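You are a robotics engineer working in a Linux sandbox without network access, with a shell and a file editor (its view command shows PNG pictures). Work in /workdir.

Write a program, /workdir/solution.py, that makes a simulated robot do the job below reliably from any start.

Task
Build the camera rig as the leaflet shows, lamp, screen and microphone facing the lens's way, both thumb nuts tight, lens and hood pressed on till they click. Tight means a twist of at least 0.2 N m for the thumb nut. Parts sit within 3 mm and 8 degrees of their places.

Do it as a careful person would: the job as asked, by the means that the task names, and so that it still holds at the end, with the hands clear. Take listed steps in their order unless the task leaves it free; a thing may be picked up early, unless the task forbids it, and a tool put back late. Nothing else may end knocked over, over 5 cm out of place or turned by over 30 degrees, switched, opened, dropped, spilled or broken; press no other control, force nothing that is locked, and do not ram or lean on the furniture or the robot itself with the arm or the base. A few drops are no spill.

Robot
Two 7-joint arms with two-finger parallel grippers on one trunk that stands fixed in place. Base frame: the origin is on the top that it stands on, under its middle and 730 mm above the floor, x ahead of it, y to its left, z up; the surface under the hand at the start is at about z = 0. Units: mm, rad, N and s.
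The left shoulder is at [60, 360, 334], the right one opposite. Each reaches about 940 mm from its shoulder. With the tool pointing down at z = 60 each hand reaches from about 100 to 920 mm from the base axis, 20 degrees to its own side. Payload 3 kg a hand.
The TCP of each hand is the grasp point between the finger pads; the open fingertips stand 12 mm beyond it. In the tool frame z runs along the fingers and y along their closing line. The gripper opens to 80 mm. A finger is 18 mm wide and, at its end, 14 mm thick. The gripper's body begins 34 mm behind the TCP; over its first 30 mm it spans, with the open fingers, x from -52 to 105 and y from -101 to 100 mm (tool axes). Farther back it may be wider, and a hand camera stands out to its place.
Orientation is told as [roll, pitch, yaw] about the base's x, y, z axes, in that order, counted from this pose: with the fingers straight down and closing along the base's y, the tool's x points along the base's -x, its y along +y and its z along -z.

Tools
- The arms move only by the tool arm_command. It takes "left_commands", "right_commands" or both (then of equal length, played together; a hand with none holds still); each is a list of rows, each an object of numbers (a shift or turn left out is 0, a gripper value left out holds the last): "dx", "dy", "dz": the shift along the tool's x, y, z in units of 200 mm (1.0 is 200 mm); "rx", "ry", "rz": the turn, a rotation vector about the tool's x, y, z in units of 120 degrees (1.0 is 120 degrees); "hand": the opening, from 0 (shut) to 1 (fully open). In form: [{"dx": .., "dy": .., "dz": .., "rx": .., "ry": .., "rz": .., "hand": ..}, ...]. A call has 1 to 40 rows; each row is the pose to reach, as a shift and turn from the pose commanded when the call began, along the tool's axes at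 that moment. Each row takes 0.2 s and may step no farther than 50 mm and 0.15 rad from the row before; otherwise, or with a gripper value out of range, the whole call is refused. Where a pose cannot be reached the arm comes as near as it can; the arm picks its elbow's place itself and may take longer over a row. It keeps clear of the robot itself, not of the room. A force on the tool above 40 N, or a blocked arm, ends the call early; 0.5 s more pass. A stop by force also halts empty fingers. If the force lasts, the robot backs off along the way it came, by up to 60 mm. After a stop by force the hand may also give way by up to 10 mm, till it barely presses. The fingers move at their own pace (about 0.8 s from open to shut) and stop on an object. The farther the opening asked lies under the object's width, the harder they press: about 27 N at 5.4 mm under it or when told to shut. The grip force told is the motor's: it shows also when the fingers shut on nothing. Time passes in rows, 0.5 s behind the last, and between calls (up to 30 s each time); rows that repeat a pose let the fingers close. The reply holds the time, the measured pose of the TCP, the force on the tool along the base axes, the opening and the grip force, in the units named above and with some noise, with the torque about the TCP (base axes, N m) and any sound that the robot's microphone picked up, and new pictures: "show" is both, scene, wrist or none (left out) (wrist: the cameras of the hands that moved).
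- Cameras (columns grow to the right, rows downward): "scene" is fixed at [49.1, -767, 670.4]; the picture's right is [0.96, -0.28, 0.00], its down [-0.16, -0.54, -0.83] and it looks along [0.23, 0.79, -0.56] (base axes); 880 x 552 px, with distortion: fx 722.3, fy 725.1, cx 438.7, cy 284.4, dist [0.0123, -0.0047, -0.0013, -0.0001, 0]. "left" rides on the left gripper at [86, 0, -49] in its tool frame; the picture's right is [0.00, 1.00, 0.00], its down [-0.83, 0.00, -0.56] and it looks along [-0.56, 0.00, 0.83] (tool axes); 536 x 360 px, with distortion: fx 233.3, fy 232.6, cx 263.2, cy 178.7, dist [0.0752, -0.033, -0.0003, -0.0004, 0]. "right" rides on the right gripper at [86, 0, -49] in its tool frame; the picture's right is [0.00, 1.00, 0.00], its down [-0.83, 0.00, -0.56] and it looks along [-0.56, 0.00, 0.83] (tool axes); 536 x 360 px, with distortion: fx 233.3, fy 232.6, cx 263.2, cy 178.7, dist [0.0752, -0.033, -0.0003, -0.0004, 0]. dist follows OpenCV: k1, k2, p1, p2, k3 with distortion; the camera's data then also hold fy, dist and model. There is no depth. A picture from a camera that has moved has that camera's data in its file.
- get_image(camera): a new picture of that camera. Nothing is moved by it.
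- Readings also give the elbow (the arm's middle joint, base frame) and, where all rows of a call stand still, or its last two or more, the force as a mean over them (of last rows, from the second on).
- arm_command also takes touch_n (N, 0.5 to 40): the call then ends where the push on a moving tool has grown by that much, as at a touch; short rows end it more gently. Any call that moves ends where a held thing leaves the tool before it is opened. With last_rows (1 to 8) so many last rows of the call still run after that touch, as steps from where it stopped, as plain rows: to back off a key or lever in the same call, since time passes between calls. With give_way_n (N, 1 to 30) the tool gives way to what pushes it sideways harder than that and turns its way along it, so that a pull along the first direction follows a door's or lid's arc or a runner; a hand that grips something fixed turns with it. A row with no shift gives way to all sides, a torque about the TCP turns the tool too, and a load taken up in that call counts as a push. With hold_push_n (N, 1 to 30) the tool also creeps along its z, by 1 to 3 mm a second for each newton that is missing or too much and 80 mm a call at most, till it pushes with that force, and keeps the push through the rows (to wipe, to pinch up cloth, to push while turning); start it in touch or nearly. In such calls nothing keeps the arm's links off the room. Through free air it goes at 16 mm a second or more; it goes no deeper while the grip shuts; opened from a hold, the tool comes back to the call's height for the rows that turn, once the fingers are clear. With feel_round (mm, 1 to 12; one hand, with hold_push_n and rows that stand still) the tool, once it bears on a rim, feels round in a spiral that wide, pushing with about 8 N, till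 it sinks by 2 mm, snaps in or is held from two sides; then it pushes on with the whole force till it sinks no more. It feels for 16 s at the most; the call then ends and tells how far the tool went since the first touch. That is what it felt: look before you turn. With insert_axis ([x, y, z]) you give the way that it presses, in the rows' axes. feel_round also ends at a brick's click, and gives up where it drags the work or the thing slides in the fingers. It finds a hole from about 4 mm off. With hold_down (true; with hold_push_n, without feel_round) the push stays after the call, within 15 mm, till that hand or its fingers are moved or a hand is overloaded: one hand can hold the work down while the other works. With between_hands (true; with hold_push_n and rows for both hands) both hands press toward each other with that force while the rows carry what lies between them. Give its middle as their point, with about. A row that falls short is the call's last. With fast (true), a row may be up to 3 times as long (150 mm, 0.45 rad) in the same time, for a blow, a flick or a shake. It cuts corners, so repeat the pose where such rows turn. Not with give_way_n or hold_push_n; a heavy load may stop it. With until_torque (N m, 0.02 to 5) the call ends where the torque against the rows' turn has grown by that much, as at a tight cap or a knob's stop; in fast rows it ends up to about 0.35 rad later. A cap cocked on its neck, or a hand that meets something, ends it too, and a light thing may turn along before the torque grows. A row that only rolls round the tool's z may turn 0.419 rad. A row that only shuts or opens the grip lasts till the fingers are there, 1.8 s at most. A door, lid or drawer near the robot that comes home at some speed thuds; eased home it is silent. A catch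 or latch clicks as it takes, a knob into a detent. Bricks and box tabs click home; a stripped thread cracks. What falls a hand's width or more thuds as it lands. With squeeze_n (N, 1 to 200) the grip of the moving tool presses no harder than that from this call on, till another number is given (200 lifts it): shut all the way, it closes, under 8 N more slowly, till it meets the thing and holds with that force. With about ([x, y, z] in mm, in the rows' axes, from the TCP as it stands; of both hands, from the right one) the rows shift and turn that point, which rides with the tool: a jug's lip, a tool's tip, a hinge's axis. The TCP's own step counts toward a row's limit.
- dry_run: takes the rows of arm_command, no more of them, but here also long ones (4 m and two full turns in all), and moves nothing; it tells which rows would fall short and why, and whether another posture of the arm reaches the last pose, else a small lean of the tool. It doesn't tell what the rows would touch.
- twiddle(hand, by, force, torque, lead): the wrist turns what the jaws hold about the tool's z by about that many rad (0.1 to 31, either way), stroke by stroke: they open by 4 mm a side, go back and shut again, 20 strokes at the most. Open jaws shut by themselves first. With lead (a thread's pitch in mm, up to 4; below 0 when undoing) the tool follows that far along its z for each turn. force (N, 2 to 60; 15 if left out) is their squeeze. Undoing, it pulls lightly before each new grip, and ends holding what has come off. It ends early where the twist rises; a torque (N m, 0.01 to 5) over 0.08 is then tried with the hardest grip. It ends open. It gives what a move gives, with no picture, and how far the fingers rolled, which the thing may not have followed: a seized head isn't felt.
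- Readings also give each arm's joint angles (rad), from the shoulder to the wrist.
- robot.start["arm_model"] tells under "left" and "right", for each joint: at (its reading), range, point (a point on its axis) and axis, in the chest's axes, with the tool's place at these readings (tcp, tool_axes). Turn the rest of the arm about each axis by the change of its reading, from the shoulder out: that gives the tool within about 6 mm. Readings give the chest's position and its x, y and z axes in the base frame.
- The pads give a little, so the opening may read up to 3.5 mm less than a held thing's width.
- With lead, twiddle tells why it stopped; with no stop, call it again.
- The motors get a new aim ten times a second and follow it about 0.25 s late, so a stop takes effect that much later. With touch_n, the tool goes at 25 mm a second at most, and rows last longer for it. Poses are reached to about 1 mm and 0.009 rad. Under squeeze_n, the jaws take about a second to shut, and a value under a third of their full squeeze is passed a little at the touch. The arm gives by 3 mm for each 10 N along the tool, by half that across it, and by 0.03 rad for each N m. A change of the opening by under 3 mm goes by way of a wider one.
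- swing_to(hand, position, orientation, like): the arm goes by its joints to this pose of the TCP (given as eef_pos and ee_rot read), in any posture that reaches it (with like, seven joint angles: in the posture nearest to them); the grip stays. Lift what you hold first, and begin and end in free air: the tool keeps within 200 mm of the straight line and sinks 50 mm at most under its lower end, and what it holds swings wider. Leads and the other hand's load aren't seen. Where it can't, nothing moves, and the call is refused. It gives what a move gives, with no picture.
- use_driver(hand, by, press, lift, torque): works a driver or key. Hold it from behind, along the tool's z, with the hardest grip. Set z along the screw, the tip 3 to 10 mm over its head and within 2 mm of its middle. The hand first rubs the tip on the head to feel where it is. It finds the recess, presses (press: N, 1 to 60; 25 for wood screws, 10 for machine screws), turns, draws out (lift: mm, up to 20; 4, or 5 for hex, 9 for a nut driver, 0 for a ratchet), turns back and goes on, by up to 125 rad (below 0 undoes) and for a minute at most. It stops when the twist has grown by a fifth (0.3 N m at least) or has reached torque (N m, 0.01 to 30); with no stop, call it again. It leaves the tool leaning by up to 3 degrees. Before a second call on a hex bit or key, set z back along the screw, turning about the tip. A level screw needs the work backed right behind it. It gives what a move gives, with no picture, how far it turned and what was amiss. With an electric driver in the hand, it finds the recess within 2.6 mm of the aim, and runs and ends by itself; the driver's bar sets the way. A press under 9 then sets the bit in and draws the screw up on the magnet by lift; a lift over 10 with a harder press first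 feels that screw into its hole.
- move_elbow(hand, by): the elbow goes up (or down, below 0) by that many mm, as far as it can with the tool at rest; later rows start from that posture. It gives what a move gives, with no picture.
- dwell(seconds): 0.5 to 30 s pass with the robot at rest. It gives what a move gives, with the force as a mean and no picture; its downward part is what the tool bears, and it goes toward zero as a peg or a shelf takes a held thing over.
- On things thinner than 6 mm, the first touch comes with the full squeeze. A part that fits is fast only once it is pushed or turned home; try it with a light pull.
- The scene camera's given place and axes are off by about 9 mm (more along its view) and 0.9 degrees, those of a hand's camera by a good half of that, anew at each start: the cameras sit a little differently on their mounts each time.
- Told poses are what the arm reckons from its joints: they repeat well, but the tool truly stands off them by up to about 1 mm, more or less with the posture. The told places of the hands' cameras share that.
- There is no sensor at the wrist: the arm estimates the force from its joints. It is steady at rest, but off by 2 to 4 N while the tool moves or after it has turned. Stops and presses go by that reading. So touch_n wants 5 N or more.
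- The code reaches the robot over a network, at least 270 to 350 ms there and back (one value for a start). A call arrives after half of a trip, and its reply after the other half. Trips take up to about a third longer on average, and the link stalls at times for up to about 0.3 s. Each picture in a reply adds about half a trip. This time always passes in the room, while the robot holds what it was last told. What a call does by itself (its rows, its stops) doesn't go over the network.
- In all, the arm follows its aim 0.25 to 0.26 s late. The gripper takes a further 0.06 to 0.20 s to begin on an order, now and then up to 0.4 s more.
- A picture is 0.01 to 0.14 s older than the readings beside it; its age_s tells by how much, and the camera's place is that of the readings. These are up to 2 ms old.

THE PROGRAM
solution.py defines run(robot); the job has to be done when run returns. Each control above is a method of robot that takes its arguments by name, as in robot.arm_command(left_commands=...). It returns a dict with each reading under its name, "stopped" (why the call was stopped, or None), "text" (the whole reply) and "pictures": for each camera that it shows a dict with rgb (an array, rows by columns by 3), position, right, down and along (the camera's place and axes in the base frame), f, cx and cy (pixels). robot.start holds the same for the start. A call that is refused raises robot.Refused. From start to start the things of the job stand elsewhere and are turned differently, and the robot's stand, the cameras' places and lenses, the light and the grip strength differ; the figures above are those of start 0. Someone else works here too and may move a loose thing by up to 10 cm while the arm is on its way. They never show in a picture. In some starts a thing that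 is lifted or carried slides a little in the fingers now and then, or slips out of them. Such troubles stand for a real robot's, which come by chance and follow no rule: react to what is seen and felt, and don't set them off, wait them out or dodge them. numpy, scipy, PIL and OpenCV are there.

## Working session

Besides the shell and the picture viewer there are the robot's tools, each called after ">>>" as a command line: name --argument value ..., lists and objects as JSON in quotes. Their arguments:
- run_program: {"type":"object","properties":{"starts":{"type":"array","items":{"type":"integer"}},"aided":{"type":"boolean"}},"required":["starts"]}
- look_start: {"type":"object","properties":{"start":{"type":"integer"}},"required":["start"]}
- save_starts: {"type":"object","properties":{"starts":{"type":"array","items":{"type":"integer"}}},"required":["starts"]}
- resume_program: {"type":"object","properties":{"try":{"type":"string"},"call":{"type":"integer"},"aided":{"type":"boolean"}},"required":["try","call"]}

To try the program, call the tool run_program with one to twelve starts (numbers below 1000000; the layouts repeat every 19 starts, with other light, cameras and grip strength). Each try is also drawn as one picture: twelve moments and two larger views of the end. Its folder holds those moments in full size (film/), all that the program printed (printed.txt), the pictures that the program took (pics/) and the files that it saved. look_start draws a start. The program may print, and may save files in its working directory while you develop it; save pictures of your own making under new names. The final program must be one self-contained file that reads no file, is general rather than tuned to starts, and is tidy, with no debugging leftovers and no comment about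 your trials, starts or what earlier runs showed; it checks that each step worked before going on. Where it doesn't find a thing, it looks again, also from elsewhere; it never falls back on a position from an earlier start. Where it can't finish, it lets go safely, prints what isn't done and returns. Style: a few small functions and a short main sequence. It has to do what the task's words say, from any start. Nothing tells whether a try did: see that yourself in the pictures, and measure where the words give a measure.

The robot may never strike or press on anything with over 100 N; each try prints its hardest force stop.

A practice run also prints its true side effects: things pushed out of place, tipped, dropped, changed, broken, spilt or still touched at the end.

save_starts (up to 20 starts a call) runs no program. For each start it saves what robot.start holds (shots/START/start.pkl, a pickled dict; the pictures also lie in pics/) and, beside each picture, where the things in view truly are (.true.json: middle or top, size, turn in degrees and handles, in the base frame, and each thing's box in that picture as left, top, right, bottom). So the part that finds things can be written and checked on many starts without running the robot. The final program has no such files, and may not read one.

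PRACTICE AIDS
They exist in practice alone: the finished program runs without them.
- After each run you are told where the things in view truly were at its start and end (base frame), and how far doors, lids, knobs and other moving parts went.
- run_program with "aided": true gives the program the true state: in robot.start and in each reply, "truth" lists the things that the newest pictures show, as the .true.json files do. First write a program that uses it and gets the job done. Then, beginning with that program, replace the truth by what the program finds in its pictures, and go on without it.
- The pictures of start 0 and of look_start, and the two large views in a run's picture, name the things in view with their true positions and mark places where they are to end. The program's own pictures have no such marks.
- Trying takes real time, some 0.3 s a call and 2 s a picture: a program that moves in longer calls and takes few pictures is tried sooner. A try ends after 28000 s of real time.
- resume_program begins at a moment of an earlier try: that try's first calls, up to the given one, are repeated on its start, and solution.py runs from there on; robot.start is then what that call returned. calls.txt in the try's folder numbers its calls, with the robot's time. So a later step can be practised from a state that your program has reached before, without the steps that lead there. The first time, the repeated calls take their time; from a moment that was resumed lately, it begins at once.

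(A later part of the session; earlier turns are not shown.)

```bash
cd /workdir; cat dev/j_plan.py
```

```text
from i_bench import *
# ---------------------------------------------------------------- choosing how to hold a part

TILTS = span(-60, 60, 12)
BY_X, BY_Y = turn(Z, 90), np.eye(4)
# Pinches: width, lie of the closing line, the pads' middle, its sideways shifts, the level that the tips stay above, awkwardness.
PINCHES = {
    'baseplate': [(18, BY_X, (55, 38, 112), (0,), 14, 0), (18, BY_Y, (55, 38, 112), (0,), 14, 0.3)],
    'release plate': [(70, BY_X, (0, 0, 0), (0, 11, -11), 0, 0), (40, BY_Y, (0, 0, 0), (0, 20, -20), 0, 0), (32, BY_X, (0, 0, 12), (0,), 11.5, 0.3),
                      (10, BY_Y, (0, 0, 12), (0,), 11.5, 0.5)],
    'power bank': [(32, BY_Y, (0, 0, 30), (0, 16, -16), 13, 0), (60, BY_X, (0, 0, 30), (0,), 13, 0)],
    'camera': [(53, BY_Y, (0, -3.5, 51), (0,), 0, 0), (46, BY_Y, (0, 0, 56), (38, -38), 0, 0.8)],
    'memory card': [(2.2, BY_X, (0, 0, 31), (0,), 20, 0)],
    'battery': [(18, BY_X, (0, 0, 40), (0,), 30, 0), (30, BY_Y, (0, 0, 40), (0,), 30, 0)],
    'side grip': [(27.8, BY_Y, (0, 0, 79), (0,), 0, 0)],
    'bridge bar': [(36, BY_Y, (0, 0, 0), (0, 20, -20, 45, -45, 70, -70), -0.5, 0), (12, BY_X, (-24, 0, 8), (0,), 7.5, 1)],
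    'thumb nut': [(27, BY_Y, (0, 0, 0), (0,), 3, 0)],
    'lens': [(48, BY_Y, (0, 0, 28), (0,), 8, 0)],
    'hood': [(53.6, BY_Y, (0, 0, 15), (0,), 0, 0)],
    'shock mount': [(24, BY_Y, (0, 0, 13), (0,), 0, 0), (20, BY_X, (0, 0, 13), (0,), 0, 0)],
    'lamp': [(56, BY_X, (0, 0, 40), (0,), 0, 0), (22, BY_Y, (0, 0, 42), (0, 12, -12), 0, 0.2)],
    'microphone': [(19, BY_X, (0, 0, 25), (0, 22), 0, 0)] + [(width, BY_X @ turn(X, roll), (0, 0, 25.5), (aside,), 0, 1)
                                                              for width, aside in ((19, 22), (17, -24)) for roll in (0, -24, 24)],
    'filter': [(3, BY_Y, (0, 0, 54), (0, 12, -12), 48, 0)],
    'windscreen': [(29.2, BY_Y, (0, 0, 19), (0,), 0, 0)],
    'monitor': [(20, BY_Y, (0, 0, 48), (0, 25, -25), 0, 0)],
}
# Picks in tight spots: how much wider the fingers open, and how far askew, rolled (both in degrees) and off centre they may come.
AWKWARD = [(10, (0, -5, 5), (0,), (0,)), (16, (0, -5, 5), (-7, 7, -12, 12), (0,)), (22, (-18, 18, -26, 26, -34, 34), (0,), (0,)),
           (30, (0, -5, 5), (0,), (-10, 10)), (55, (-25, 25, -45, 45), (0,), (0,))]
STRETCH = span(0, 240, 8)
ROOMY = 18.0
THIN = 6.0


class Hold:
    """The tool's pose in a part's frame, the width between the pads and how awkward it is."""

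    def __init__(self, pose, width, cost=0.0):
        self.pose, self.width, self.cost = pose, width, cost


def loose_parts(bench, but=None):
    """The parts that stand on the table by themselves and may be set aside."""
    return [thing for thing in bench.things if thing.name in PINCHES and thing.name != 'baseplate'
            and thing.parent is None and not in_holder(thing) and thing is not but]


def pad_contact(points, facing, rim):
    """For a part's surface in the tool frame: where the pads, less a rim, would bear, how far apart, and on how many points; None if they get no hold."""
    x, y, z = points.T
    beyond = np.maximum(np.abs(x) - 9, z - 12)
    pad = (beyond < 1.5) & (z > -8)
    sides = [points[pad & (beyond < -rim) & (side * facing > 0.97) & (side * y > np.max(side * y, where=pad, initial=-1e3) - 0.5)] for side in (1, -1)]
    if min(map(len, sides)):
        a, b = (side.mean(0) for side in sides)
        if a[1] - b[1] < 72 and np.linalg.norm((a - b)[::2]) < 3 and np.abs(y[beyond < 2] - (a[1] + b[1]) / 2).max() < (a[1] - b[1]) / 2 + 5:
            return (a + b) / 2, a[1] - b[1], min(map(len, sides))


def palm_is_clear(shape, pose):
    body = carried(HAND_BALLS, pose)
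    return (shape.depth(body[:, :3]) - body[:, 3]).min() > 1


@functools.lru_cache
def fallen_holds(name, now, then):
    """Ways to hold a part in one rest with which it can be set down in another (both by number): the firmest for each slant.

    If it stays in its rest, it may also be held towards its ends.
    """
    shape, rest, goal, found = SHAPES[name], rests(name)[now], rests(name)[then], {}
    middle, height = shape.points.mean(0), apply(rest, shape.points)[:, 2].max()
    along, up = grid(span(-42, 42, 3), np.arange(0.4, height, 3)).T
    lowest = lambda pose: (carried(hand_balls(50), frame(R=pose[:3, :3])) @ [0, 0, 1, -1]).min()
    for yaw, tilt, aside in grid((0, 90, 180, 270), span(-72, 72, 12 if now == then else 6), (0, -0.5, 0.5) if now == then else (0,)):
        slant, way = turn(Z, yaw) @ turn(Y, tilt) @ TOOL_DOWN, turn(Z, yaw)[:3, 0]
        poses = inv(rest) @ moved(np.tile(slant, (len(up), 1, 1)), np.outer(along, way) + np.outer(up - lowest(slant), Z))
        poses, offers = poses[(goal @ poses)[:, 2, 3] + lowest(goal @ poses[0]) > 0.3], []
        aim = middle + aside * (apply(rest, shape.points) @ way).max() * way @ rest[:3, :3]
        for pose in sorted(poses, key=lambda pose: np.linalg.norm(pose[:3, 3] - aim))[:20 if aside else 60]:
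            contact = pad_contact(apply(inv(pose), shape.points), shape.skin[:, 3:6] @ pose[:3, 1], 1.5 * (height > THIN))
            if contact and len(offers) < (4 if aside else 20):
                spot, width, count = contact
                lever = np.linalg.norm((spot - apply(inv(pose), middle))[::2])
                offers.append(Hold(pose @ shift(y=spot[1]), width, lever / 30 + 2 / count ** 0.5 + (tilt / 80) ** 2 + (goal @ pose)[2, 2] + 1))
        for hold in [hold for hold in sorted(offers, key=lambda hold: hold.cost) if palm_is_clear(shape, hold.pose)][:1]:
            found[hold.pose.tobytes()] = hold
    return list(found.values())


def next_rest(part):
    """The rest that a fallen part is best turned to on its way to standing upright."""
    count = len(rests(part.name))
    effort = [[min((1 + hold.cost ** 2 for hold in fallen_holds(part.name, now, then)), default=0) if now not in (0, then) else 0
               for now in range(count)] for then in range(count)]
    following = shortest_path(np.array(effort, float), indices=0, return_predecessors=True)[1][rest_of(part)]
    if following < 0 < rest_of(part):
        raise Stuck(f'the {part.name} lies so that it cannot be stood up')
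    return max(following, 0)


def holds(part, tilts=TILTS, back=3, up=0):
    """Ways to hold a part; if it stands upright, with the pads' middle back mm short of the pinch and up mm above it."""
    if has_fallen(part.name, part.pose):
        return fallen_holds(part.name, rest_of(part), rest_of(part))
    found = []
    for width, lie, middle, shifts, level, cost in PINCHES[part.name]:
        for aside, flip, tilt in itertools.product(shifts, (0, 180)[:1 + (part.name in ONE_WAY)], tilts):
            lift = max(up, level + 1.5 + 9 * np.abs(turn(Y, tilt)[0, :3]).sum() - middle[2])
            pose = shift(*middle) @ lie @ shift(aside, 0, lift) @ turn(Z, flip) @ turn(Y, tilt) @ TOOL_DOWN @ shift(z=-back)
            if palm_is_clear(part.shape, pose) and (carried(HAND_BALLS, pose) @ [0, 0, 1, -1]).min() > 2.7:
                found.append(Hold(pose, width, cost + abs(tilt) / 100 + 0.1 * (tilt < 0) + abs(aside) / 50))
    return found


def cover(shape):
    """Small spheres all over a shape."""
    points = shape.points[np.unique(np.rint(shape.points / 7), axis=0, return_index=True)[1]]
    return np.c_[points, np.full(len(points), 1.0)]


def clearance(obstacles, poses, opening):
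    """Room round the hand at each pose; the fingers may come 2.5 mm closer to things than the body."""
    shape = hand_balls(opening)
    return np.minimum(obstacles.hand_room(poses, shape[:len(HAND_BALLS)]) - 2.5, obstacles.hand_room(poses, shape[len(HAND_BALLS):]))


def way_out(obstacles, pose, way, length, opening, load=np.zeros((0, 4)), onward=Z):
    """Shifts that lead length mm along way and then onward to where hand and load have most room, the least room on them and the last; None if blocked."""
    offsets = np.outer(np.minimum(STRETCH, length), way) + np.outer(np.maximum(STRETCH - length, 0), onward)
    poses, rooms, best = moved(np.tile(pose, (len(offsets), 1, 1)), offsets), [], (2.0, None)
    for i, out in enumerate(STRETCH >= length):
        if i % 5 == 0:
            rooms.extend(clearance(obstacles, poses[i:i + 5], opening))
        room = min(rooms[i], obstacles.hand_room(poses[i:i + 1], load)[0]) if out and len(load) else rooms[i]
        if out and room > best[0] + 1:
            best = room, (np.array([length * way, offsets[i]]), min(rooms[:i + 1]), min(room, ROOMY))
        if room < 0.2 or best[0] > ROOMY:
            break
    return best[1]


def roomier(way, other):
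    return other if not way or other and other[2] > way[2] + 3 else way


class Stop:
    """Where a hand picks up or sets down: the hold, the part's pose, the opening, and the ways out when empty and when laden."""

    def __init__(self, hold, part_pose, opening, load, empty, laden):
        self.hold, self.part_pose, self.pose, self.opening, self.load = hold, part_pose, part_pose @ hold.pose, opening, load
        self.empty, self.laden, self.cost = empty[0], laden[0], hold.cost / 2 + 1.5 / (1 + min(empty[1], laden[1])) + max(0, 10 - min(empty[2], laden[2])) / 10
        self.arm, self.postures, self.askew = None, None, False

    def along(self, way):
        """Tool poses from the stop to the end of one of its ways."""
        offsets = np.vstack([np.linspace(0 * Z, way[0], 5), np.linspace(*way, 4)[1:]])
        return moved(np.tile(self.pose, (len(offsets), 1, 1)), offsets)

    def sweep(self):
        """Spheres that cover what the arm and its load pass through."""
        hand, spheres = hand_balls(self.opening), [self.arm.chain.link_balls(self.postures[:1])[1][0] + [0, 0, 0, 4]]
        for way, shape in ((self.empty, hand), (self.laden, np.vstack([hand, self.load]))):
            spheres += [carried(shape, pose) for pose in self.along(way)]
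        return np.vstack(spheres)


def reachable(arm, obstacles, stops):
    """Copies of those stops whose ways the arm can follow, with its postures at the stop and at the ends of both ways."""
    shape, poses = HAND_BALLS[::6], np.array([stop.pose for stop in stops])
    q, cost = arm.postures(poses, obstacles, shape, -8)
    postures = [q]
    for ways in np.array([(stop.empty, stop.laden) for stop in stops]).transpose(1, 2, 0, 3):
        end = q
        for offsets in ways:
            end, ok = arm.chain.solve(moved(poses, offsets), end, 7)
            cost[~ok | (arm.chain.slack(end) < 0.05) | (obstacles.arm_room(arm.chain, end, shape) < -8)] = np.inf
        postures.append(end)
    failures = sum((np.abs(poses - shunned).max(1) < [0.3, 0.3, 0.3, 25]).all(1) for shunned in arm.shunned)
    cost += np.where(failures < 2, 2 * failures, np.inf)
    for k in np.flatnonzero(np.isfinite(cost)):
        stop = copy.copy(stops[k])
        stop.arm, stop.postures, stop.cost = arm, np.array(postures)[:, k], stop.cost + cost[k]
        yield stop


def skewed(poses, hold, yaw, roll, aside):
    """Poses of a part, turned about the vertical, tipped across the pinch and shifted along it."""
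    pinch, closing = (poses @ hold.pose)[:, :3, 3], (poses @ hold.pose)[:, :3, 1]
    tipped = moved(poses, -pinch)
    tipped[:, :3] = Rotation.from_rotvec(np.radians(roll) * np.cross(Z, closing)).as_matrix() @ tipped[:, :3]
    return moved(turn(Z, yaw) @ moved(tipped, aside * closing), pinch)


def stops_at(bench, part, poses, options, wider, length, without=(), lifted=True, skews=((0, 0, 0),)):
    """Stops for the optional holds on a part at any of the poses, with any of the skews from the pinch.

    The fingers open by wider mm, the part leaves by length mm along its own z (upwards if it has fallen), and the things without are ignored.
    """
    if time.process_time() > bench.deadline:
        raise Stuck(f'no way to move the {part.name} is found')
    arms = [part.parent] if part.parent in bench.arms else bench.arms
    obstacles, spheres, stops = bench.obstacles(arms[0], [part, *without], parked=True), cover(SHAPES[part.name]), []
    fallen = has_fallen(part.name, poses[0])
    for hold in options:
        opening, load = min(80, hold.width + wider), carried(spheres, inv(hold.pose))
        turned = np.vstack([skewed(poses, hold, *skew) for skew in skews])
        for part_pose in turned[clearance(obstacles, turned @ hold.pose, opening) > 0.2]:
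            pose, up = part_pose @ hold.pose, Z if fallen else part_pose[:3, 2]
            empty = way_out(obstacles, pose, -pose[:3, 2], 56, opening) or way_out(obstacles, pose, Z, 56, opening)
            laden = way_out(obstacles, pose, up, length, opening, load) if empty and lifted else empty
            for aslant in unit(2 * Z + np.vstack([pose[:3, :2].T, -pose[:3, :2].T])) if fallen and empty and not laden else ():
                laden = roomier(laden, way_out(obstacles, pose, aslant, 16, hold.width, load))
            for onward in unit(0.3 * Z + np.array([pose[:3, 1], -pose[:3, 1], -pose[:3, 2]])) if len(skews) > 1 else ():
                empty = roomier(empty, way_out(obstacles, pose, -pose[:3, 2], 24, opening, onward=onward))
                laden = empty and roomier(laden, way_out(obstacles, pose, up, 16, hold.width, load, onward))
            if laden:
                stops.append(Stop(hold, part_pose, opening, load, empty, laden))
    return [stop for arm in arms if stops for stop in reachable(arm, bench.obstacles(arm, [part, *without], parked=True), stops)]


def picks_of(bench, part, options, without=()):
    return stops_at(bench, part, part.pose @ symmetries(part.name), options, 14, 24, without)


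def awkward_picks(bench, part, without):
    """Stops at a part that is hard to get at: steep or shallow pinches, or fingers that come askew and move it as they shut."""
    options = [hold for back, up in ((3, 0), (8, 0), (8, 6)) for hold in holds(part, span(-72, 72, 12), back, up)
               if part.shape.depth(apply(hold.pose, 7 * Z)) < 0]
    itself, others = Obstacles(part.points(), bench.bounds, None), bench.obstacles(bench.arms[0], [part, *without])
    bench = copy.copy(bench)
    bench.parked = {arm: spheres - [0, 0, 0, 20] for arm, spheres in bench.parked.items()}
    for wider, *skews in AWKWARD:
        stops = [stop for stop in stops_at(bench, part, part.pose @ symmetries(part.name), options, wider, 24, without, skews=grid(*skews))
                 if others.hand_room(moved(stop.pose, 6 * Z)[None], stop.load)[0] > 2
                 and apply(stop.pose, grid((0,), (-stop.opening / 2, stop.opening / 2), (8,)))[:, 2].max() < part.points()[:, 2].max()
                 and clearance(itself, stop.along(stop.empty), stop.opening).min() > 1]
        for stop in stops:
            stop.askew = True
        if stops:
            return stops
    return []


def places_for(bench, part, step, options, without=()):
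    if part.name == 'thumb nut':
        options = [hold for hold in options if hold.pose[2, 2] < -0.998 and abs(hold.pose[0, 3]) < 2]
    return stops_at(bench, part, step.goal(bench) @ symmetries(part.name), options, 7, step.depth + 14, without)


def cheapest(stops):
    return min(stops, key=lambda stop: stop.cost, default=None)


def best_pair(picks, places):
    """The cheapest pick and place that share arm and hold; None if there are none."""
    best = {(stop.arm, stop.hold): stop for stop in sorted(places, key=lambda stop: -stop.cost)}
    pairs = [(pick, best[pick.arm, pick.hold]) for pick in picks if (pick.arm, pick.hold) in best]
    return min(pairs, key=lambda pair: pair[0].cost + pair[1].cost, default=None)


def note_blockers(stops, things):
    """Notes for each stop which of the things are in its way, and adds their number to its cost."""
    for stop in stops:
        spheres = stop.sweep()
        stop.blockers = []
        for thing in things:
            near = spheres[np.linalg.norm(spheres[:, :3] - thing.centre, axis=1) < spheres[:, 3] + thing.shape.radius + 5]
            if len(near) and (thing.shape.depth(apply(inv(thing.pose), near[:, :3])) - near[:, 3]).min() < 4:
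                stop.blockers.append(thing)
        stop.cost += len(stop.blockers)
    return stops


def free_spots(bench, part, number, count=10):
    """Spots on the table with room all round, away from the rig and its front, best first: for each the part in a rest, turned every way."""
    rest = rests(part.name)[number]
    leaflet, bases = bench.named('leaflet')[0].pose, np.vstack([bench.named('baseplate')[0].pose[None], bench.kept_free])
    spots = grid(span(180, leaflet[0, 3] + 80, 20), leaflet[1, 3] + span(-330, 370, 20))
    trunks = [apply(shift(*arm.chain.points[0]), 90 * cylinder(90, (0, 1), 'white').ring(90, 10)) for arm in bench.arms]
    points = np.vstack([bench.obstacles(bench.arms[0], [part]).tree.data, *trunks, *apply(bases, SHAPES['baseplate'].points[::9])])
    room = cKDTree(points[:, :2]).query(spots)[0] - np.hypot(*apply(rest, SHAPES[part.name].points)[:, :2].T).max()
    x, y, _ = apply(inv(bases[-1]), np.c_[spots, 0 * room]).T
    from_rig = np.hypot(np.maximum(np.abs(x) - 100, 0), np.maximum(np.abs(y + 90) - 150, 0))
    from_trunk = np.min([np.linalg.norm(spots - arm.chain.points[0][:2], axis=1) for arm in bench.arms], 0)
    score = np.where(room > 12, np.minimum(room, 90) + 0.4 * np.minimum(from_rig, 110) + 0.3 * np.minimum(from_trunk, 300), -np.inf)
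    for _ in range(count):
        best = spots[score.argmax()]
        if np.isfinite(score.max()):
            yield shift(*best) @ SPINS[::2] @ rest
        score[np.linalg.norm(spots - best, axis=1) < 45] = -np.inf
```

```bash
cd /workdir; cat dev/k_hands.py
```

```text
from j_plan import *
# ---------------------------------------------------------------- the leaflet's steps


class Step:
    """A part, what it goes on, its pose there, and how far it slides on along its own -z."""

    def __init__(self, name, host, seat, depth):
        self.name, self.host, self.seat, self.depth = name, host, seat, depth

    def goal(self, bench):
        return bench.named(self.host)[0].pose @ self.seat


STEPS = [
    Step('release plate', 'baseplate', shift(0, -25, 14), 8),
    Step('power bank', 'baseplate', shift(-45, 36, 14), 12),
    Step('camera', 'release plate', shift(z=12), 9),
    Step('memory card', 'camera', shift(40, 0, 44.3), 20),
    Step('battery', 'camera', shift(-40, 0, 34.3), 30),
    Step('side grip', 'baseplate', shift(-76, -25, 14), 105),
    Step('side grip', 'baseplate', shift(76, -25, 14), 105),
    Step('bridge bar', 'baseplate', shift(0, -25, 105), 14),
    Step('thumb nut', 'baseplate', shift(-76, -25, 113), 6),
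    Step('thumb nut', 'baseplate', shift(76, -25, 113), 6),
    Step('lens', 'camera', shift(0, -23, 33.2) @ FORWARD, 7),
    Step('hood', 'lens', shift(z=44), 8),
    Step('shock mount', 'bridge bar', shift(34, 0, 8), 12),
    Step('lamp', 'bridge bar', shift(-24, 0, 8), 12),
    Step('microphone', 'shock mount', shift(0, 1.4, 22), 12),
    Step('filter', 'lamp', shift(0, -13.2, 8), 32),
    Step('windscreen', 'microphone', shift(0, -13, 25.5) @ FORWARD, 30),
    Step('monitor', 'baseplate', shift(55, 38, 125), 12),
]
TIGHT_SPOTS = ('bridge bar', 'thumb nut', 'lens', 'hood', 'windscreen', 'monitor')
CLICKING = ('lens', 'hood')
HARD_TO_SEE = ('memory card', 'filter', 'microphone')
ON_STUDS = ('shock mount', 'lamp', 'microphone', 'monitor')
PITCH = 1.25
FREE_RUN = 30  # rad that a nut turns freely, well short of its seat

# ---------------------------------------------------------------- picking up and putting on


class Lost(Trouble):
    """A thing is not where it was thought to be."""

    def __init__(self, thing):
        super().__init__(f'the {thing.name} is not where it was')
        self.thing = thing


def enter(bench, stop, laden):
    """Brings the hand to the outer end of its way in to a stop. The stop is shunned till the visit has worked."""
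    arm = stop.arm
    bench.park(bench.other(arm))
    arm.shunned.append(stop.pose)
    if not arm.travel(stop.postures[1 + laden], bench.obstacles(arm)):
        raise Trouble(f'the {arm.side} arm finds no clear way')
    arm.way_back = [moved(stop.pose, offset) for offset in (stop.laden if laden else stop.empty)]


def leave(arm, way):
    arm.shunned.pop()
    arm.way_back = [moved(arm.aim, offset) for offset in way]
    arm.back_out()


def check_grip(arm):
    if arm.is_empty():
        raise Lost(arm.held)


def confirm(bench, part, view):
    """Fits a standing part to a close view; if it fits badly, tries farther off."""
    start, tried = part.local, []
    for spread, reach in ((2.5, 16), (10, 50), (10, 50)):
        part.local = start
        hunt(on_table(part), [part], [view], bench.things, on_table(part, (1, 1, 0, 0, 0, 1.5)).spread * spread, reach)
        tried.append((settle(part, [view], bench.things, (4, 2, 2), 400, 0.1) - 0.1 * bool(tried), part.local))
        if tried[0][0] > 0.75:
            break
    belief, part.local = max(tried, key=lambda t: t[0])
    log('close-up', part.name, [round(t[0].item(), 2) for t in tried], gap(start, part.local)[[0, 1, 5]])  # dev
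    if belief < 0.55:
        part.local = start
        raise Lost(part)


def check_neighbours(bench, view):
    """Makes sure that the loose parts near the hand stand where they did."""
    for part in bench.things:
        if part.name in SHAPES and part not in bench.rig() and part.parent is None and np.linalg.norm(part.centre - view.tool[:3, 3]) < 220:
            start = part.local
            support, part.local = fit([on_table(part, (3, 3, 0, 0, 0, 2))], [view], bench.things, (4, 2), 120, unseen=1)[0], start
            if support < 0.25:
                log('neighbour', part.name, support)  # dev
                raise Lost(part)


def pick(bench, part, stop):
    arm, before = stop.arm, part.pose
    log('===== pick', part.name, arm.side, f'w{stop.hold.width} tilt {np.degrees(np.arcsin(stop.hold.pose[2, 0])):.0f} cost {stop.cost:.1f}')  # dev
    arm.set_opening(stop.opening)
    enter(bench, stop, False)
    arm.reach(arm.way_back[0])
    view = bench.look(arm)
    confirm(bench, part, view)
    check_neighbours(bench, view)
    if np.abs(gap(before, part.pose)).max() > 6:
        arm.shunned.pop()
        raise Trouble(f'the {part.name} has moved')
    pose = part.pose @ inv(before) @ stop.pose
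    arm.reach(moved(pose, 0.6 * stop.empty[0]), pose, step=5, touch_n=9)
    if part.points()[:, 2].max() < THIN:
        arm.move(moved(pose, -4 * Z), step=1, touch_n=5)
    arm.set_opening(0)
    log('opening', arm.opening, stop.hold.width)  # dev
    hold = Hold(inv(part.pose) @ pose, arm.opening) if stop.askew and arm.opening > stop.hold.width + 1.5 else stop.hold
    if not -4.5 < arm.opening - hold.width < 2.5 or arm.opening < 0.3 * hold.width:
        arm.set_opening(stop.opening)
        raise Lost(part)
    if in_holder(part):
        bench.things.append(Thing('holder', Shape(HOLDERS[part.name]), part.pose))
    part.shape = SHAPES[part.name]
    take_hold(arm, part, hold, nudge(gap(arm.pose, pose) * [1, 0, 1, 0, 1, 0]) @ inv(hold.pose))
    leave(arm, stop.laden)
    check_grip(arm)


def take_hold(arm, part, hold, grip):
    part.parent, part.local = arm, grip
    arm.held, arm.hold, arm.grip, arm.load = part, hold, grip, carried(cover(part.shape), inv(hold.pose))


def in_hand(arm, share=1.0):
    """How the held part may differ from its grip, as far as the pads let it; the microphone can roll between them."""
    rolls = 3 * share * (arm.held.name == 'microphone')
    return Leeway(arm.held, (share, 0.15, 0.8 * share, 0.4 + rolls, share, 0.4 + rolls / 3), inv(arm.grip), arm.grip)


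def across(views):
    """How the pictures after the first, which the other arm took, may be off."""
    return [Leeway(view, (1, 1, 1, 0.15, 0.15, 0.15), anchor=np.eye(4)) for view in views[1:]]


def likeliest_grip(bench, arm, views):
    """Tries the held part where it was gripped and slid from there. Returns how well the best is borne out, and how far that is off."""
    part, start, tried = arm.held, arm.grip, []
    for spread, reach, doubt in ((0, 0, 0), (2, 18, 0.06), (6, 40, 0.12), (12, 60, 0.12)):
        part.local = arm.grip = start
        if spread:
            hunt(in_hand(arm), [part], views, bench.things, spread * np.array([1, 0, 1, part.name == 'microphone', 1.4, 0]), reach)
            arm.grip = part.local
        belief = fit([in_hand(arm), *across(views)], views, bench.things, (4, 2))[0] + 0.6 * colour_match(part, views, bench.things)
        tried.append((belief - doubt if spread else max(belief, 0.4), part.local))
        if spread and max(t[0] for t in tried) > 0.85:
            break
    arm.grip, (belief, part.local) = start, max(tried, key=lambda t: t[0])
    log('grip', len(views), [round(float(t[0]), 2) for t in tried], gap(inv(start), inv(part.local))[[0, 2, 4]])  # dev
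    return belief, np.abs(gap(inv(start), inv(part.local))).max()


def gauge_grip(bench, arm, wary=False):
    """Finds how the part sits in the fingers, in doubt with the other hand's camera as well. Returns the pictures."""
    part, views = arm.held, [bench.look(arm)]
    belief, off = likeliest_grip(bench, arm, views)
    if wary or belief < 0.62 or off > 2:
        views += look_across(bench, arm)
        likeliest_grip(bench, arm, views)
    arm.grip = part.local
    if np.abs(gap(inv(part.local), arm.hold.pose)).max() > 3.5:
        take_hold(arm, part, Hold(inv(part.local), arm.hold.width), part.local)
        raise Trouble(f'the {part.name} has slid in the fingers')
    return views


def play_of(part):
    """How a fitted part may sit on its host."""
    yaw = 0 if part.name in ROUND else 2 if part.name in ON_STUDS else 0.6
    return Leeway(part, (0.25, 0.25, 0.1, 0.15, 0.15, yaw), anchor=part.seat)


def gauge_rig(bench, views, spread=3, extra=()):
    """Fits the rig, which may be about spread mm off, to close views, together with the extra leeways."""
    base, *fitted = bench.rig()
    start = shift(*base.pose[:2, 3]) @ turn(Z, heading(base.pose))
    stand = Leeway(base, (3 + spread, 3 + spread, 0.6, 0.1, 0.1, 1 + spread / 3), anchor=start)
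    if spread:
        hunt(stand, bench.rig(), views, bench.things, (spread, spread, 0.5, 0, 0, spread / 3), 20 + 2 * spread)
    mounts = [Leeway(mount, (0.8, 0.8, 0.8, 0.15, 0.15, 0.15), anchor=mount.seat) for mount in {view.mount for view in views}]
    support = fit([stand, *map(play_of, fitted), *extra, *mounts], views, bench.things, (4, 2, 2))
    log('rig', support.round(2), 'base', stand.strayed().round(1), 'mount', mounts[0].strayed().round(1), *[e.strayed().round(1) for e in extra])  # dev
    if support[:1 + len(fitted)].max() < 0.5:
        for mount in mounts:
            mount.item.local = mount.anchor
        raise Lost(base)


def line_up(bench, arm, host, hover, wary):
    """Brings the held part from the end of its way in to a pose on its host, as the hand cameras see both."""
    part, views = arm.held, gauge_grip(bench, arm, wary)
    gauge_rig(bench, views, 3, [in_hand(arm), *across(views)])
    check_neighbours(bench, views[0])
    arm.grip = part.local
    grip = in_hand(arm, 0.25 if views[1:] else 0.8)
    if np.abs(gap(arm.aim, arm.way_back[0])).max() > 1:
        arm.reach(arm.way_back[0])
    for _ in range(3):
        arm.ease_to(host.pose @ hover @ inv(part.local))
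        gauge_rig(bench, [bench.look(arm)], 0, [grip])
        off = gap(host.pose @ hover, part.pose)
        log('off', off.round(1))  # dev
        if np.abs(off).max() < 1.5:
            break
    arm.ease_to(host.pose @ hover @ inv(part.local))


def insert(arm, step, goal, may_feel):
    """Slides the held part home; if it bears on the rim, the hand may feel for the opening. True if it is home."""
    axis, replies = goal[:3, 2], []

    def to_go():
        return gap(goal, arm.held.pose)[2]

    def push(till, stride, force):
        replies.append(arm.move(moved(arm.aim, -axis * (to_go() - till)), step=stride, touch_n=force))
        log('push', f'{till:.0f}', gap(goal, arm.held.pose).round(1), 'TOUCH' * bool(replies[-1]['stopped']), replies[-1].get('heard') or '')  # dev

    push(step.depth - 5, 1, 6)
    if to_go() > step.depth - 3 and may_feel:
        replies.append(arm.follow([arm.aim] * 2, hold_push_n=10, feel_round=3, insert_axis=(-axis @ arm.aim[:3, :3]).tolist()))
        log('felt', gap(goal, arm.held.pose).round(1), replies[-1]['stopped'], replies[-1].get('heard') or '')  # dev
    if to_go() > step.depth - 2.7 or np.abs(gap(goal, arm.held.pose)[3:]).max() > 4:
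        return False
    if to_go() > 6:
        push(3, 3, 8)
    push(-9, 1, 18 if step.name in CLICKING else 12)
    clicked = any('snap' in str(reply.get('heard')) for reply in replies)
    return clicked or (-5.5 < to_go() < min(step.depth / 2 - 0.5, 4.5) and step.name not in CLICKING)


def wrench(arm, torque):
    """One stroke with the hardest grip; True if it meets that torque. It starts open, so that the wrist's friction is not taken for the nut's."""
    sense = np.sign(arm.chain.axes[6] @ arm.chain.tool[:3, 2])
    arm.roll(np.clip(sense * (arm.chain.limits[6].mean() - arm.q[6]) - 1.3, -3, 0), 0.4)
    arm.roll(0.2, 0.2)
    arm.set_opening(0)
    check_grip(arm)
    stopped = arm.roll(2.4, 0.2, until_torque=torque)['stopped']
    arm.set_opening(arm.hold.width + 12)
    return bool(stopped)


def screw_on(arm, step, goal):
    """Sets the held nut on its rod, runs it down and tightens it. True if it is tight; if not, it is held again."""
    arm.move(moved(arm.aim, -12 * Z), step=1, touch_n=6)
    start, turned, met = arm.aim[:3, 3], 0, 0
    log('on rod', gap(goal, arm.held.pose).round(1))  # dev
    for _ in range(4):
        if turned < FREE_RUN:
            turned += arm.twiddle(by=min(16, FREE_RUN + 3 - turned), lead=PITCH, torque=0.3)['fingers rolled']
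            arm.reach(frame(start - (1 + turned * PITCH / (2 * np.pi)) * Z, arm.aim[:3, :3]))
    for _ in range(16 * (turned >= FREE_RUN)):
        met = met + 1 if wrench(arm, 0.25) else 0
        if met == 2:
            wrench(arm, 0.4)
            log('tight after', _)  # dev
            return True
    for _ in range(2 * (turned < FREE_RUN)):
        arm.twiddle(by=-turned / 2 - 3, lead=-PITCH)
    arm.set_opening(0)
    return False


def let_go(arm, stop):
    arm.held, arm.load = None, arm.load[:0]
    arm.set_opening(max(stop.opening, arm.opening))
    leave(arm, stop.empty)


def put_on(bench, arm, step):
    """Takes the held part to the rig and fits it."""
    part, host = arm.held, bench.named(step.host)[0]
    stop = cheapest(places_for(bench, part, step, [arm.hold]))
    if stop is None:
        raise Trouble(f'the {part.name} cannot be put on as it is held')
    seat = inv(host.pose) @ stop.part_pose
    enter(bench, stop, True)
    for attempt in range(4):
        check_grip(arm)
        line_up(bench, arm, host, seat @ shift(z=step.depth + 4), attempt or part.name in HARD_TO_SEE)
        save(bench, '_hover')  # dev
        goal, off_centre = host.pose @ seat, np.hypot(*arm.hold.pose[:2, 3]) > 13
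        if screw_on(arm, step, goal) if part.name == 'thumb nut' else insert(arm, step, goal, attempt or not off_centre):
            break
        check_grip(arm)
        if not arm.gets_to(frame(arm.way_back[0][:3, 3], arm.aim[:3, :3]), step=3, touch_n=12):
            print(f'The {part.name} holds fast, but was not felt to be home.')
            break
    else:
        raise Trouble(f'the {part.name} does not go on')
    part.parent, part.local, part.seat = host, step.seat, step.seat
    let_go(arm, stop)
    check_seated(bench, part, step, [bench.look(arm)])


def seating(bench, part, step, views):
    """Tries a fitted part at several heights over its seat. Returns how well the best is borne out, and how far it is off the seat."""
    part.local, tried, spins = step.seat, [], part.name not in ROUND
    gauge_rig(bench, views)
    for share in (0, 0.5, 1):
        part.local = step.seat @ shift(z=share * step.depth)
        loose = Leeway(part, (1, 1, 0.7, 0.5, 0.5, 3 * spins))
        hunt(loose, [part], views, bench.things, (1, 1, 1, 0, 0, 2 * spins))
        tried.append((fit([loose], views, bench.things, (3, 2))[0] + 0.3 * colour_match(part, views, bench.things) - 0.08 * bool(share), part.local))
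    belief, part.local = max(tried, key=lambda t: t[0])
    log('seated', part.name, *[f'{t[0]:.2f}' for t in tried], gap(step.seat, part.local).round(1))  # dev
    return belief, gap(step.seat, part.local)


def check_seated(bench, part, step, views):
    """Makes sure that a part sits in its place; if not, it counts as loose again."""
    for _ in range(2):
        belief, off = seating(bench, part, step, views)
        if (belief > 0.42 and np.linalg.norm(off[:3]) < 2.7) or part.name in ('thumb nut', *CLICKING):
            part.local = step.seat @ turn(Z, np.clip(off[5], -5, 5))
            return gauge_rig(bench, views, 0)
        views = views[:1] + look_round(bench, part.centre, 170)
    part.parent, part.local = None, part.pose
    raise Trouble(f'the {part.name} is not home') if belief > 0.42 else Lost(part)


def put_down(bench, arm, targets):
    """Stands the held part on the table, at the first of the targets (sets of poses) where it can."""
    part = arm.held
    stop = next(filter(None, (cheapest(stops_at(bench, part, poses, [arm.hold], 14, 24)) for poses in targets)), None)
    if stop is None:
        raise Stuck(f'there is no room to put the {part.name} down')
    enter(bench, stop, True)
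    check_grip(arm)
    gauge_grip(bench, arm)
    pose = stop.part_pose @ inv(part.local)
    arm.reach(arm.way_back[0])
    arm.reach(moved(pose, 6 * Z), step=5, touch_n=9)
    arm.move(moved(pose, -5 * Z), step=1, touch_n=6)
    log('put down', gap(stop.part_pose, part.pose).round(1))  # dev
    part.parent, part.local = None, stop.part_pose
    let_go(arm, stop)
    confirm(bench, part, bench.look(arm))


def put_away(bench, arm):
    put_down(bench, arm, (poses for rest in range(len(rests(arm.held.name))) for poses in free_spots(bench, arm.held, rest)))
```

```bash
cd /workdir; cat dev/drops.py; cat dev/build.py; cat dev/harness.py; cat dev/replay.py; cat dev/stub.py; cat solution.py | head -30
```

```text
"""practice only: lets chosen parts fall over the rig or the table, then lets the recovery work"""
import sys; sys.path.insert(0,'/workdir/dev')
from harness import *
import harness, m_main
from m_main import *
def trial(robot,plan,upto):
    plan=dict(plan); real,again=m_main.put_on,m_main.look_again
    def put_on2(bench,arm,step):
        how=plan.pop(step.name,None)
        if how:
            part=arm.held
            if how=='rig':
                enter(bench,cheapest(places_for(bench,part,step,[arm.hold])),True); arm.shunned.pop()
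                bench.go(arm,[moved(arm.aim,RNG.uniform((-30,-30,20),(30,30,60))) for _ in range(20)])
            else:
                spot=next(free_spots(bench,part,0))[0][:3,3]
                bench.go(arm,[frame(spot+h*Z,arm.aim[:3,:3])@turn(Z,a)@turn(Y,b) for h in (150,200) for a in (0,60,-60,120,-120) for b in (25,-25,0)])
            log('>>>>> let fall',part.name,how,part.centre); arm.way_back=[]
            arm.set_opening(min(80,arm.opening+25)); arm.set_opening(0); check_grip(arm)
        if not plan: raise Stuck('the practice is over')
        return real(bench,arm,step)
    def again2(bench,thing):
        try: again(bench,thing)
        finally:
            log('>>>>> found',thing.name,thing.centre.round(),thing.pose[2,:3].round(2),'truth',[(t.get('centre'),t.get('tilt')) for k,t in TRUTH.items() if thing.name in k]); save(bench,'_found')
    m_main.put_on,m_main.look_again=put_on2,again2
    TRUTH={}
    look=Bench.look
    class R:
        start=robot.start; Refused=robot.Refused
        def __getattr__(s,k):
            f=getattr(robot,k)
            def g(**a):
                r=f(**a)
                try:
                    T=r.get('truth') or []
                    for i,t in enumerate(T if isinstance(T,list) else sum(T.values(),[])): TRUTH[t['name']+str(sum(u['name']==t['name'] for u in T[:i]))]=t
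                except Exception: pass
                return r
            return g
    m_main.run(R())
"""joins the dev modules into one file: build.py OUT [log]"""
import glob,re,sys
logged=len(sys.argv)>2
out=[]
for f in sorted(glob.glob('/workdir/dev/[a-m]_*.py')):
    out.append('\n'.join(l for l in open(f).read().split('\n') if (logged or not l.endswith('# dev')) and not re.match(r'from ([a-m]_\w+ import \*|harness)',l)).strip('\n'))
head='''"""Builds the camera rig as its leaflet shows.

The hand cameras survey the table and known shapes are fitted to the pictures. Each part is then picked up, gauged in the
fingers, lined up on its host, pushed or screwed home by feel, and looked at again. Units are mm and degrees.
"""
'''
if logged:
    h=open('/workdir/dev/harness.py').read()
    h=h[h.index('import os'):]
    h=h[:h.index('def load(')]+h[h.index('LOG=[None]'):h.index('RESUME=[None]')]
    h=h.replace("pickle.dump(bench,open(f'ck_{bench.robot.n:04d}{tag}.pkl','wb'))","Keeper(open(f'ck_{bench.robot.n:04d}{tag}.pkl','wb')).dump(bench)")
    head+=h+'''import pkgutil
class Keeper(pickle.Pickler):
    def reducer_override(s,obj):
        if isinstance(obj,type) and obj.__module__==Proxy.__module__:
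            return pkgutil.resolve_name,(('harness:' if obj is Proxy else 'm_main:')+obj.__name__,)
        return NotImplemented
def begin(bench,to_do,G):
    bench.robot=Proxy(bench.robot)
    for a in bench.arms: a.robot=bench.robot
    return bench,to_do
'''
open(sys.argv[1],'w').write(head+'\n\n\n'.join(out)+'\n')
"""dev only: logging robot proxy, checkpoints"""
import sys; sys.path.insert(0,'/workdir/dev')
import os
os.environ.setdefault('OMP_NUM_THREADS','1'); os.environ.setdefault('OPENBLAS_NUM_THREADS','1')
import pickle,time,resource,numpy as np,cv2
cv2.setNumThreads(1)
np.set_printoptions(precision=2,suppress=True,linewidth=200)
class Proxy:
    def __init__(s,robot,n=0): s._r=robot; s.n=n; s.start=robot.start; s.Refused=robot.Refused; s.clock=0; s.log=LOG[0]=open('calls.log','a',buffering=1)
    def __getstate__(s): return dict(n=s.n)
    def __setstate__(s,d): s.__dict__.update(d)
    def __getattr__(s,k):
        if k.startswith('_'): raise AttributeError(k)
        f=getattr(s._r,k)
        def call(**a):
            s.n+=1
            short={q:(len(v) if q.endswith('commands') else np.round(v,2).tolist() if isinstance(v,(list,float)) else v) for q,v in a.items() if q not in('like','orientation')}
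            try: r=f(**a)
            except Exception as e:
                s.log.write(f'{s.n} {k} {short} REFUSED {e}\n'); raise
            side=a.get('hand') or ('left' if 'left_commands' in a else 'right')
            if 'clock' in r:
                s.clock=r['clock']
                extra={q:v for q,v in r.items() if not q.startswith(('left','right','chest')) and q not in('clock','text','pictures','truth','stopped')}
                s.log.write(f"{s.n} t{r['clock']:.0f} {k} {short} -> {np.array(r[side+'_eef_pos'])} F{np.array(r[side+'_force'])} M{np.array(r[side+'_wrist_torque'])} o{r[side+'_opening']} g{r[side+'_gripper_force']} {r['stopped'] or ''} {extra or ''}\n")
                open('texts.log','a').write(f"--- {s.n}\n{r['text']}\n")
            else: s.log.write(f'{s.n} {k} {short}\n')
            return r
        return call
def save(bench,tag=''):
    for a in bench.arms: a.reply={k:v for k,v in a.reply.items() if k!='pictures'}
    pickle.dump(bench,open(f'ck_{bench.robot.n:04d}{tag}.pkl','wb'))
def load(path,robot=None):
    bench=pickle.load(open(path,'rb'))
    if not hasattr(bench,'stands'):
        import i_bench; bench.stands=np.zeros((0,3))
        if bench.named('leaflet'): i_bench.note_walls(bench); bench.clutter=bench.clutter[bench.clutter[:,0]<-bench.bounds[1,3]-140]
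    if not hasattr(bench,'lost'): bench.lost=[]
    bench.deadline=np.inf
    if robot is not None:
        bench.robot=Proxy(robot,bench.robot.n)
        for a in bench.arms: a.robot=bench.robot
    return bench
def mem(): return resource.getrusage(resource.RUSAGE_SELF).ru_maxrss//1024

LOG=[None]
def log(*a):
    if LOG[0] is not None: LOG[0].write('      # '+' '.join(f'{x:.2f}' if isinstance(x,float) else str(x) for x in a)+'\n')
def snapshot(bench,arm,picture,hidden):
    os.makedirs('views',exist_ok=True); T=bench.things
    things=[(t.name,len(t.shape.solids),t.local,None if t.parent is None else T.index(t.parent) if t.parent in T else t.parent.side) for t in T]
    pickle.dump(dict(side=arm.side,pic={k:v for k,v in picture.items() if k!='rgb'},png=cv2.imencode('.png',picture['rgb'])[1],pose=arm.pose,opening=arm.opening,hidden=hidden,
        mount=arm.mount.local,things=things,poses={a.side:a.pose for a in bench.arms}),open(f'views/{bench.robot.n:04d}.pkl','wb'))

RESUME=[None]
def begin(bench,to_do,G):
    robot=bench.robot
    if robot.start['clock']>0:
        path=min(RESUME,key=lambda p:abs(max(a.reply['clock'] for a in load(p).arms)-robot.start['clock']))
        bench=load(path,robot)
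        for t in bench.things:
            if t.name in G['SHAPES']: t.shape=G['IN_HOLDER'][t.name] if t.name in G['IN_HOLDER'] and len(t.shape.solids)==2 else G['SHAPES'][t.name]
        G['explore']=lambda b:None
        if hasattr(bench,'done'): G['rescue_parts']=lambda b:None
        return bench,to_do[getattr(bench,'done',0):]
    bench.robot=Proxy(robot)
    for a in bench.arms: a.robot=bench.robot
    return bench,to_do
from harness import *
from devlib import *
from m_main import *
class Shot:
    def __init__(s,run,n):
        d=pickle.load(open(f'/workdir/runs/{run}/views/{n:04d}.pkl','rb')); s.d=d; s.n=n
        s.arms={k:FakeArm(k,d['mount']) for k in d['poses']}
        for k,a in s.arms.items(): a.pose=d['poses'][k]
        s.arm=s.arms[d['side']]; pic=dict(d['pic'],rgb=cv2.imdecode(d['png'],1))
        s.view=mkview(s.arm,pic,d['pose'],d['opening'],d['hidden']); s.things=[]
        for name,ns,local,parent in d['things']:
            shape=LEAFLET if name=='leaflet' else Shape(HOLDERS['filter']) if name=='holder' else IN_HOLDER[name] if name in IN_HOLDER and ns==2 else SHAPES[name]
            s.things.append(Thing(name,shape,local))
        for t,(_,_,_,p) in zip(s.things,d['things']): t.parent=None if p is None else s.arms[p] if isinstance(p,str) else s.things[p]
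        s.held=next((t for t in s.things if t.parent is s.arm),None)
        s.rig=[t for t in s.things if t.lineage()[-1].name=='baseplate']; s.base=s.rig[0] if s.rig else None
    def named(s,n): return [t for t in s.things if t.name==n]
    def nominal(s):
        for t in s.rig[1:]:
            t.local=min((seat for n,seat in [(x.name,x.seat) for x in STEPS] if n==t.name),key=lambda T:np.linalg.norm(T[:3,3]-t.local[:3,3]))
    def draw(s,things=None,z=1.6,crop=(70,30,466,330)):
        v=s.view; im=(255*np.clip(v.image*.5,0,1)**.6).astype(np.uint8); x0,y0,x1,y1=crop
        M=np.array([[-z,0,z*x1],[0,-z,z*y1]],float); im=cv2.warpAffine(im,M,(int(z*(x1-x0)),int(z*(y1-y0))),flags=cv2.INTER_CUBIC)
        for t in (s.rig+[s.held]*(s.held is not None) if things is None else things):
            m=Match(v,t,s.things,2,1500)
            for p,o,w in zip(m.pixels,m.offsets,m.weights/np.maximum(m.expected,1e-6)):
                q=M@np.r_[p,1]; cv2.circle(im,(int(q[0]*8),int(q[1]*8)),5,(0,255,0) if w>.3 and abs(o)<.6 else (255,255,0) if w>.3 else (255,0,255),-1,8,3)
        cv2.putText(im,str(s.n),(3,14),0,.5,(255,0,0),1); return im
def shots(run): return [int(os.path.basename(f)[:4]) for f in sorted(glob.glob(f'/workdir/runs/{run}/views/*.pkl'))]
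import sys; sys.path.insert(0,'/workdir/dev')
from harness import *
from m_main import *
import sys; sys.path.insert(0,'/workdir/dev')
from harness import *
import m_main, drops
PLANS={556.2:{'release plate':'rig','camera':'table','memory card':'table'},
       634.5:{'power bank':'rig','battery':'rig','side grip':'rig'},
       586.0:{'camera':'rig','side grip':'table','bridge bar':'rig'},
       519.7:{'release plate':'table','power bank':'table','memory card':'rig'}}
def run(robot):
    x=robot.start['left_eef_pos'][0]
    drops.trial(robot,PLANS[min(PLANS,key=lambda k:abs(k-x))],0)
```

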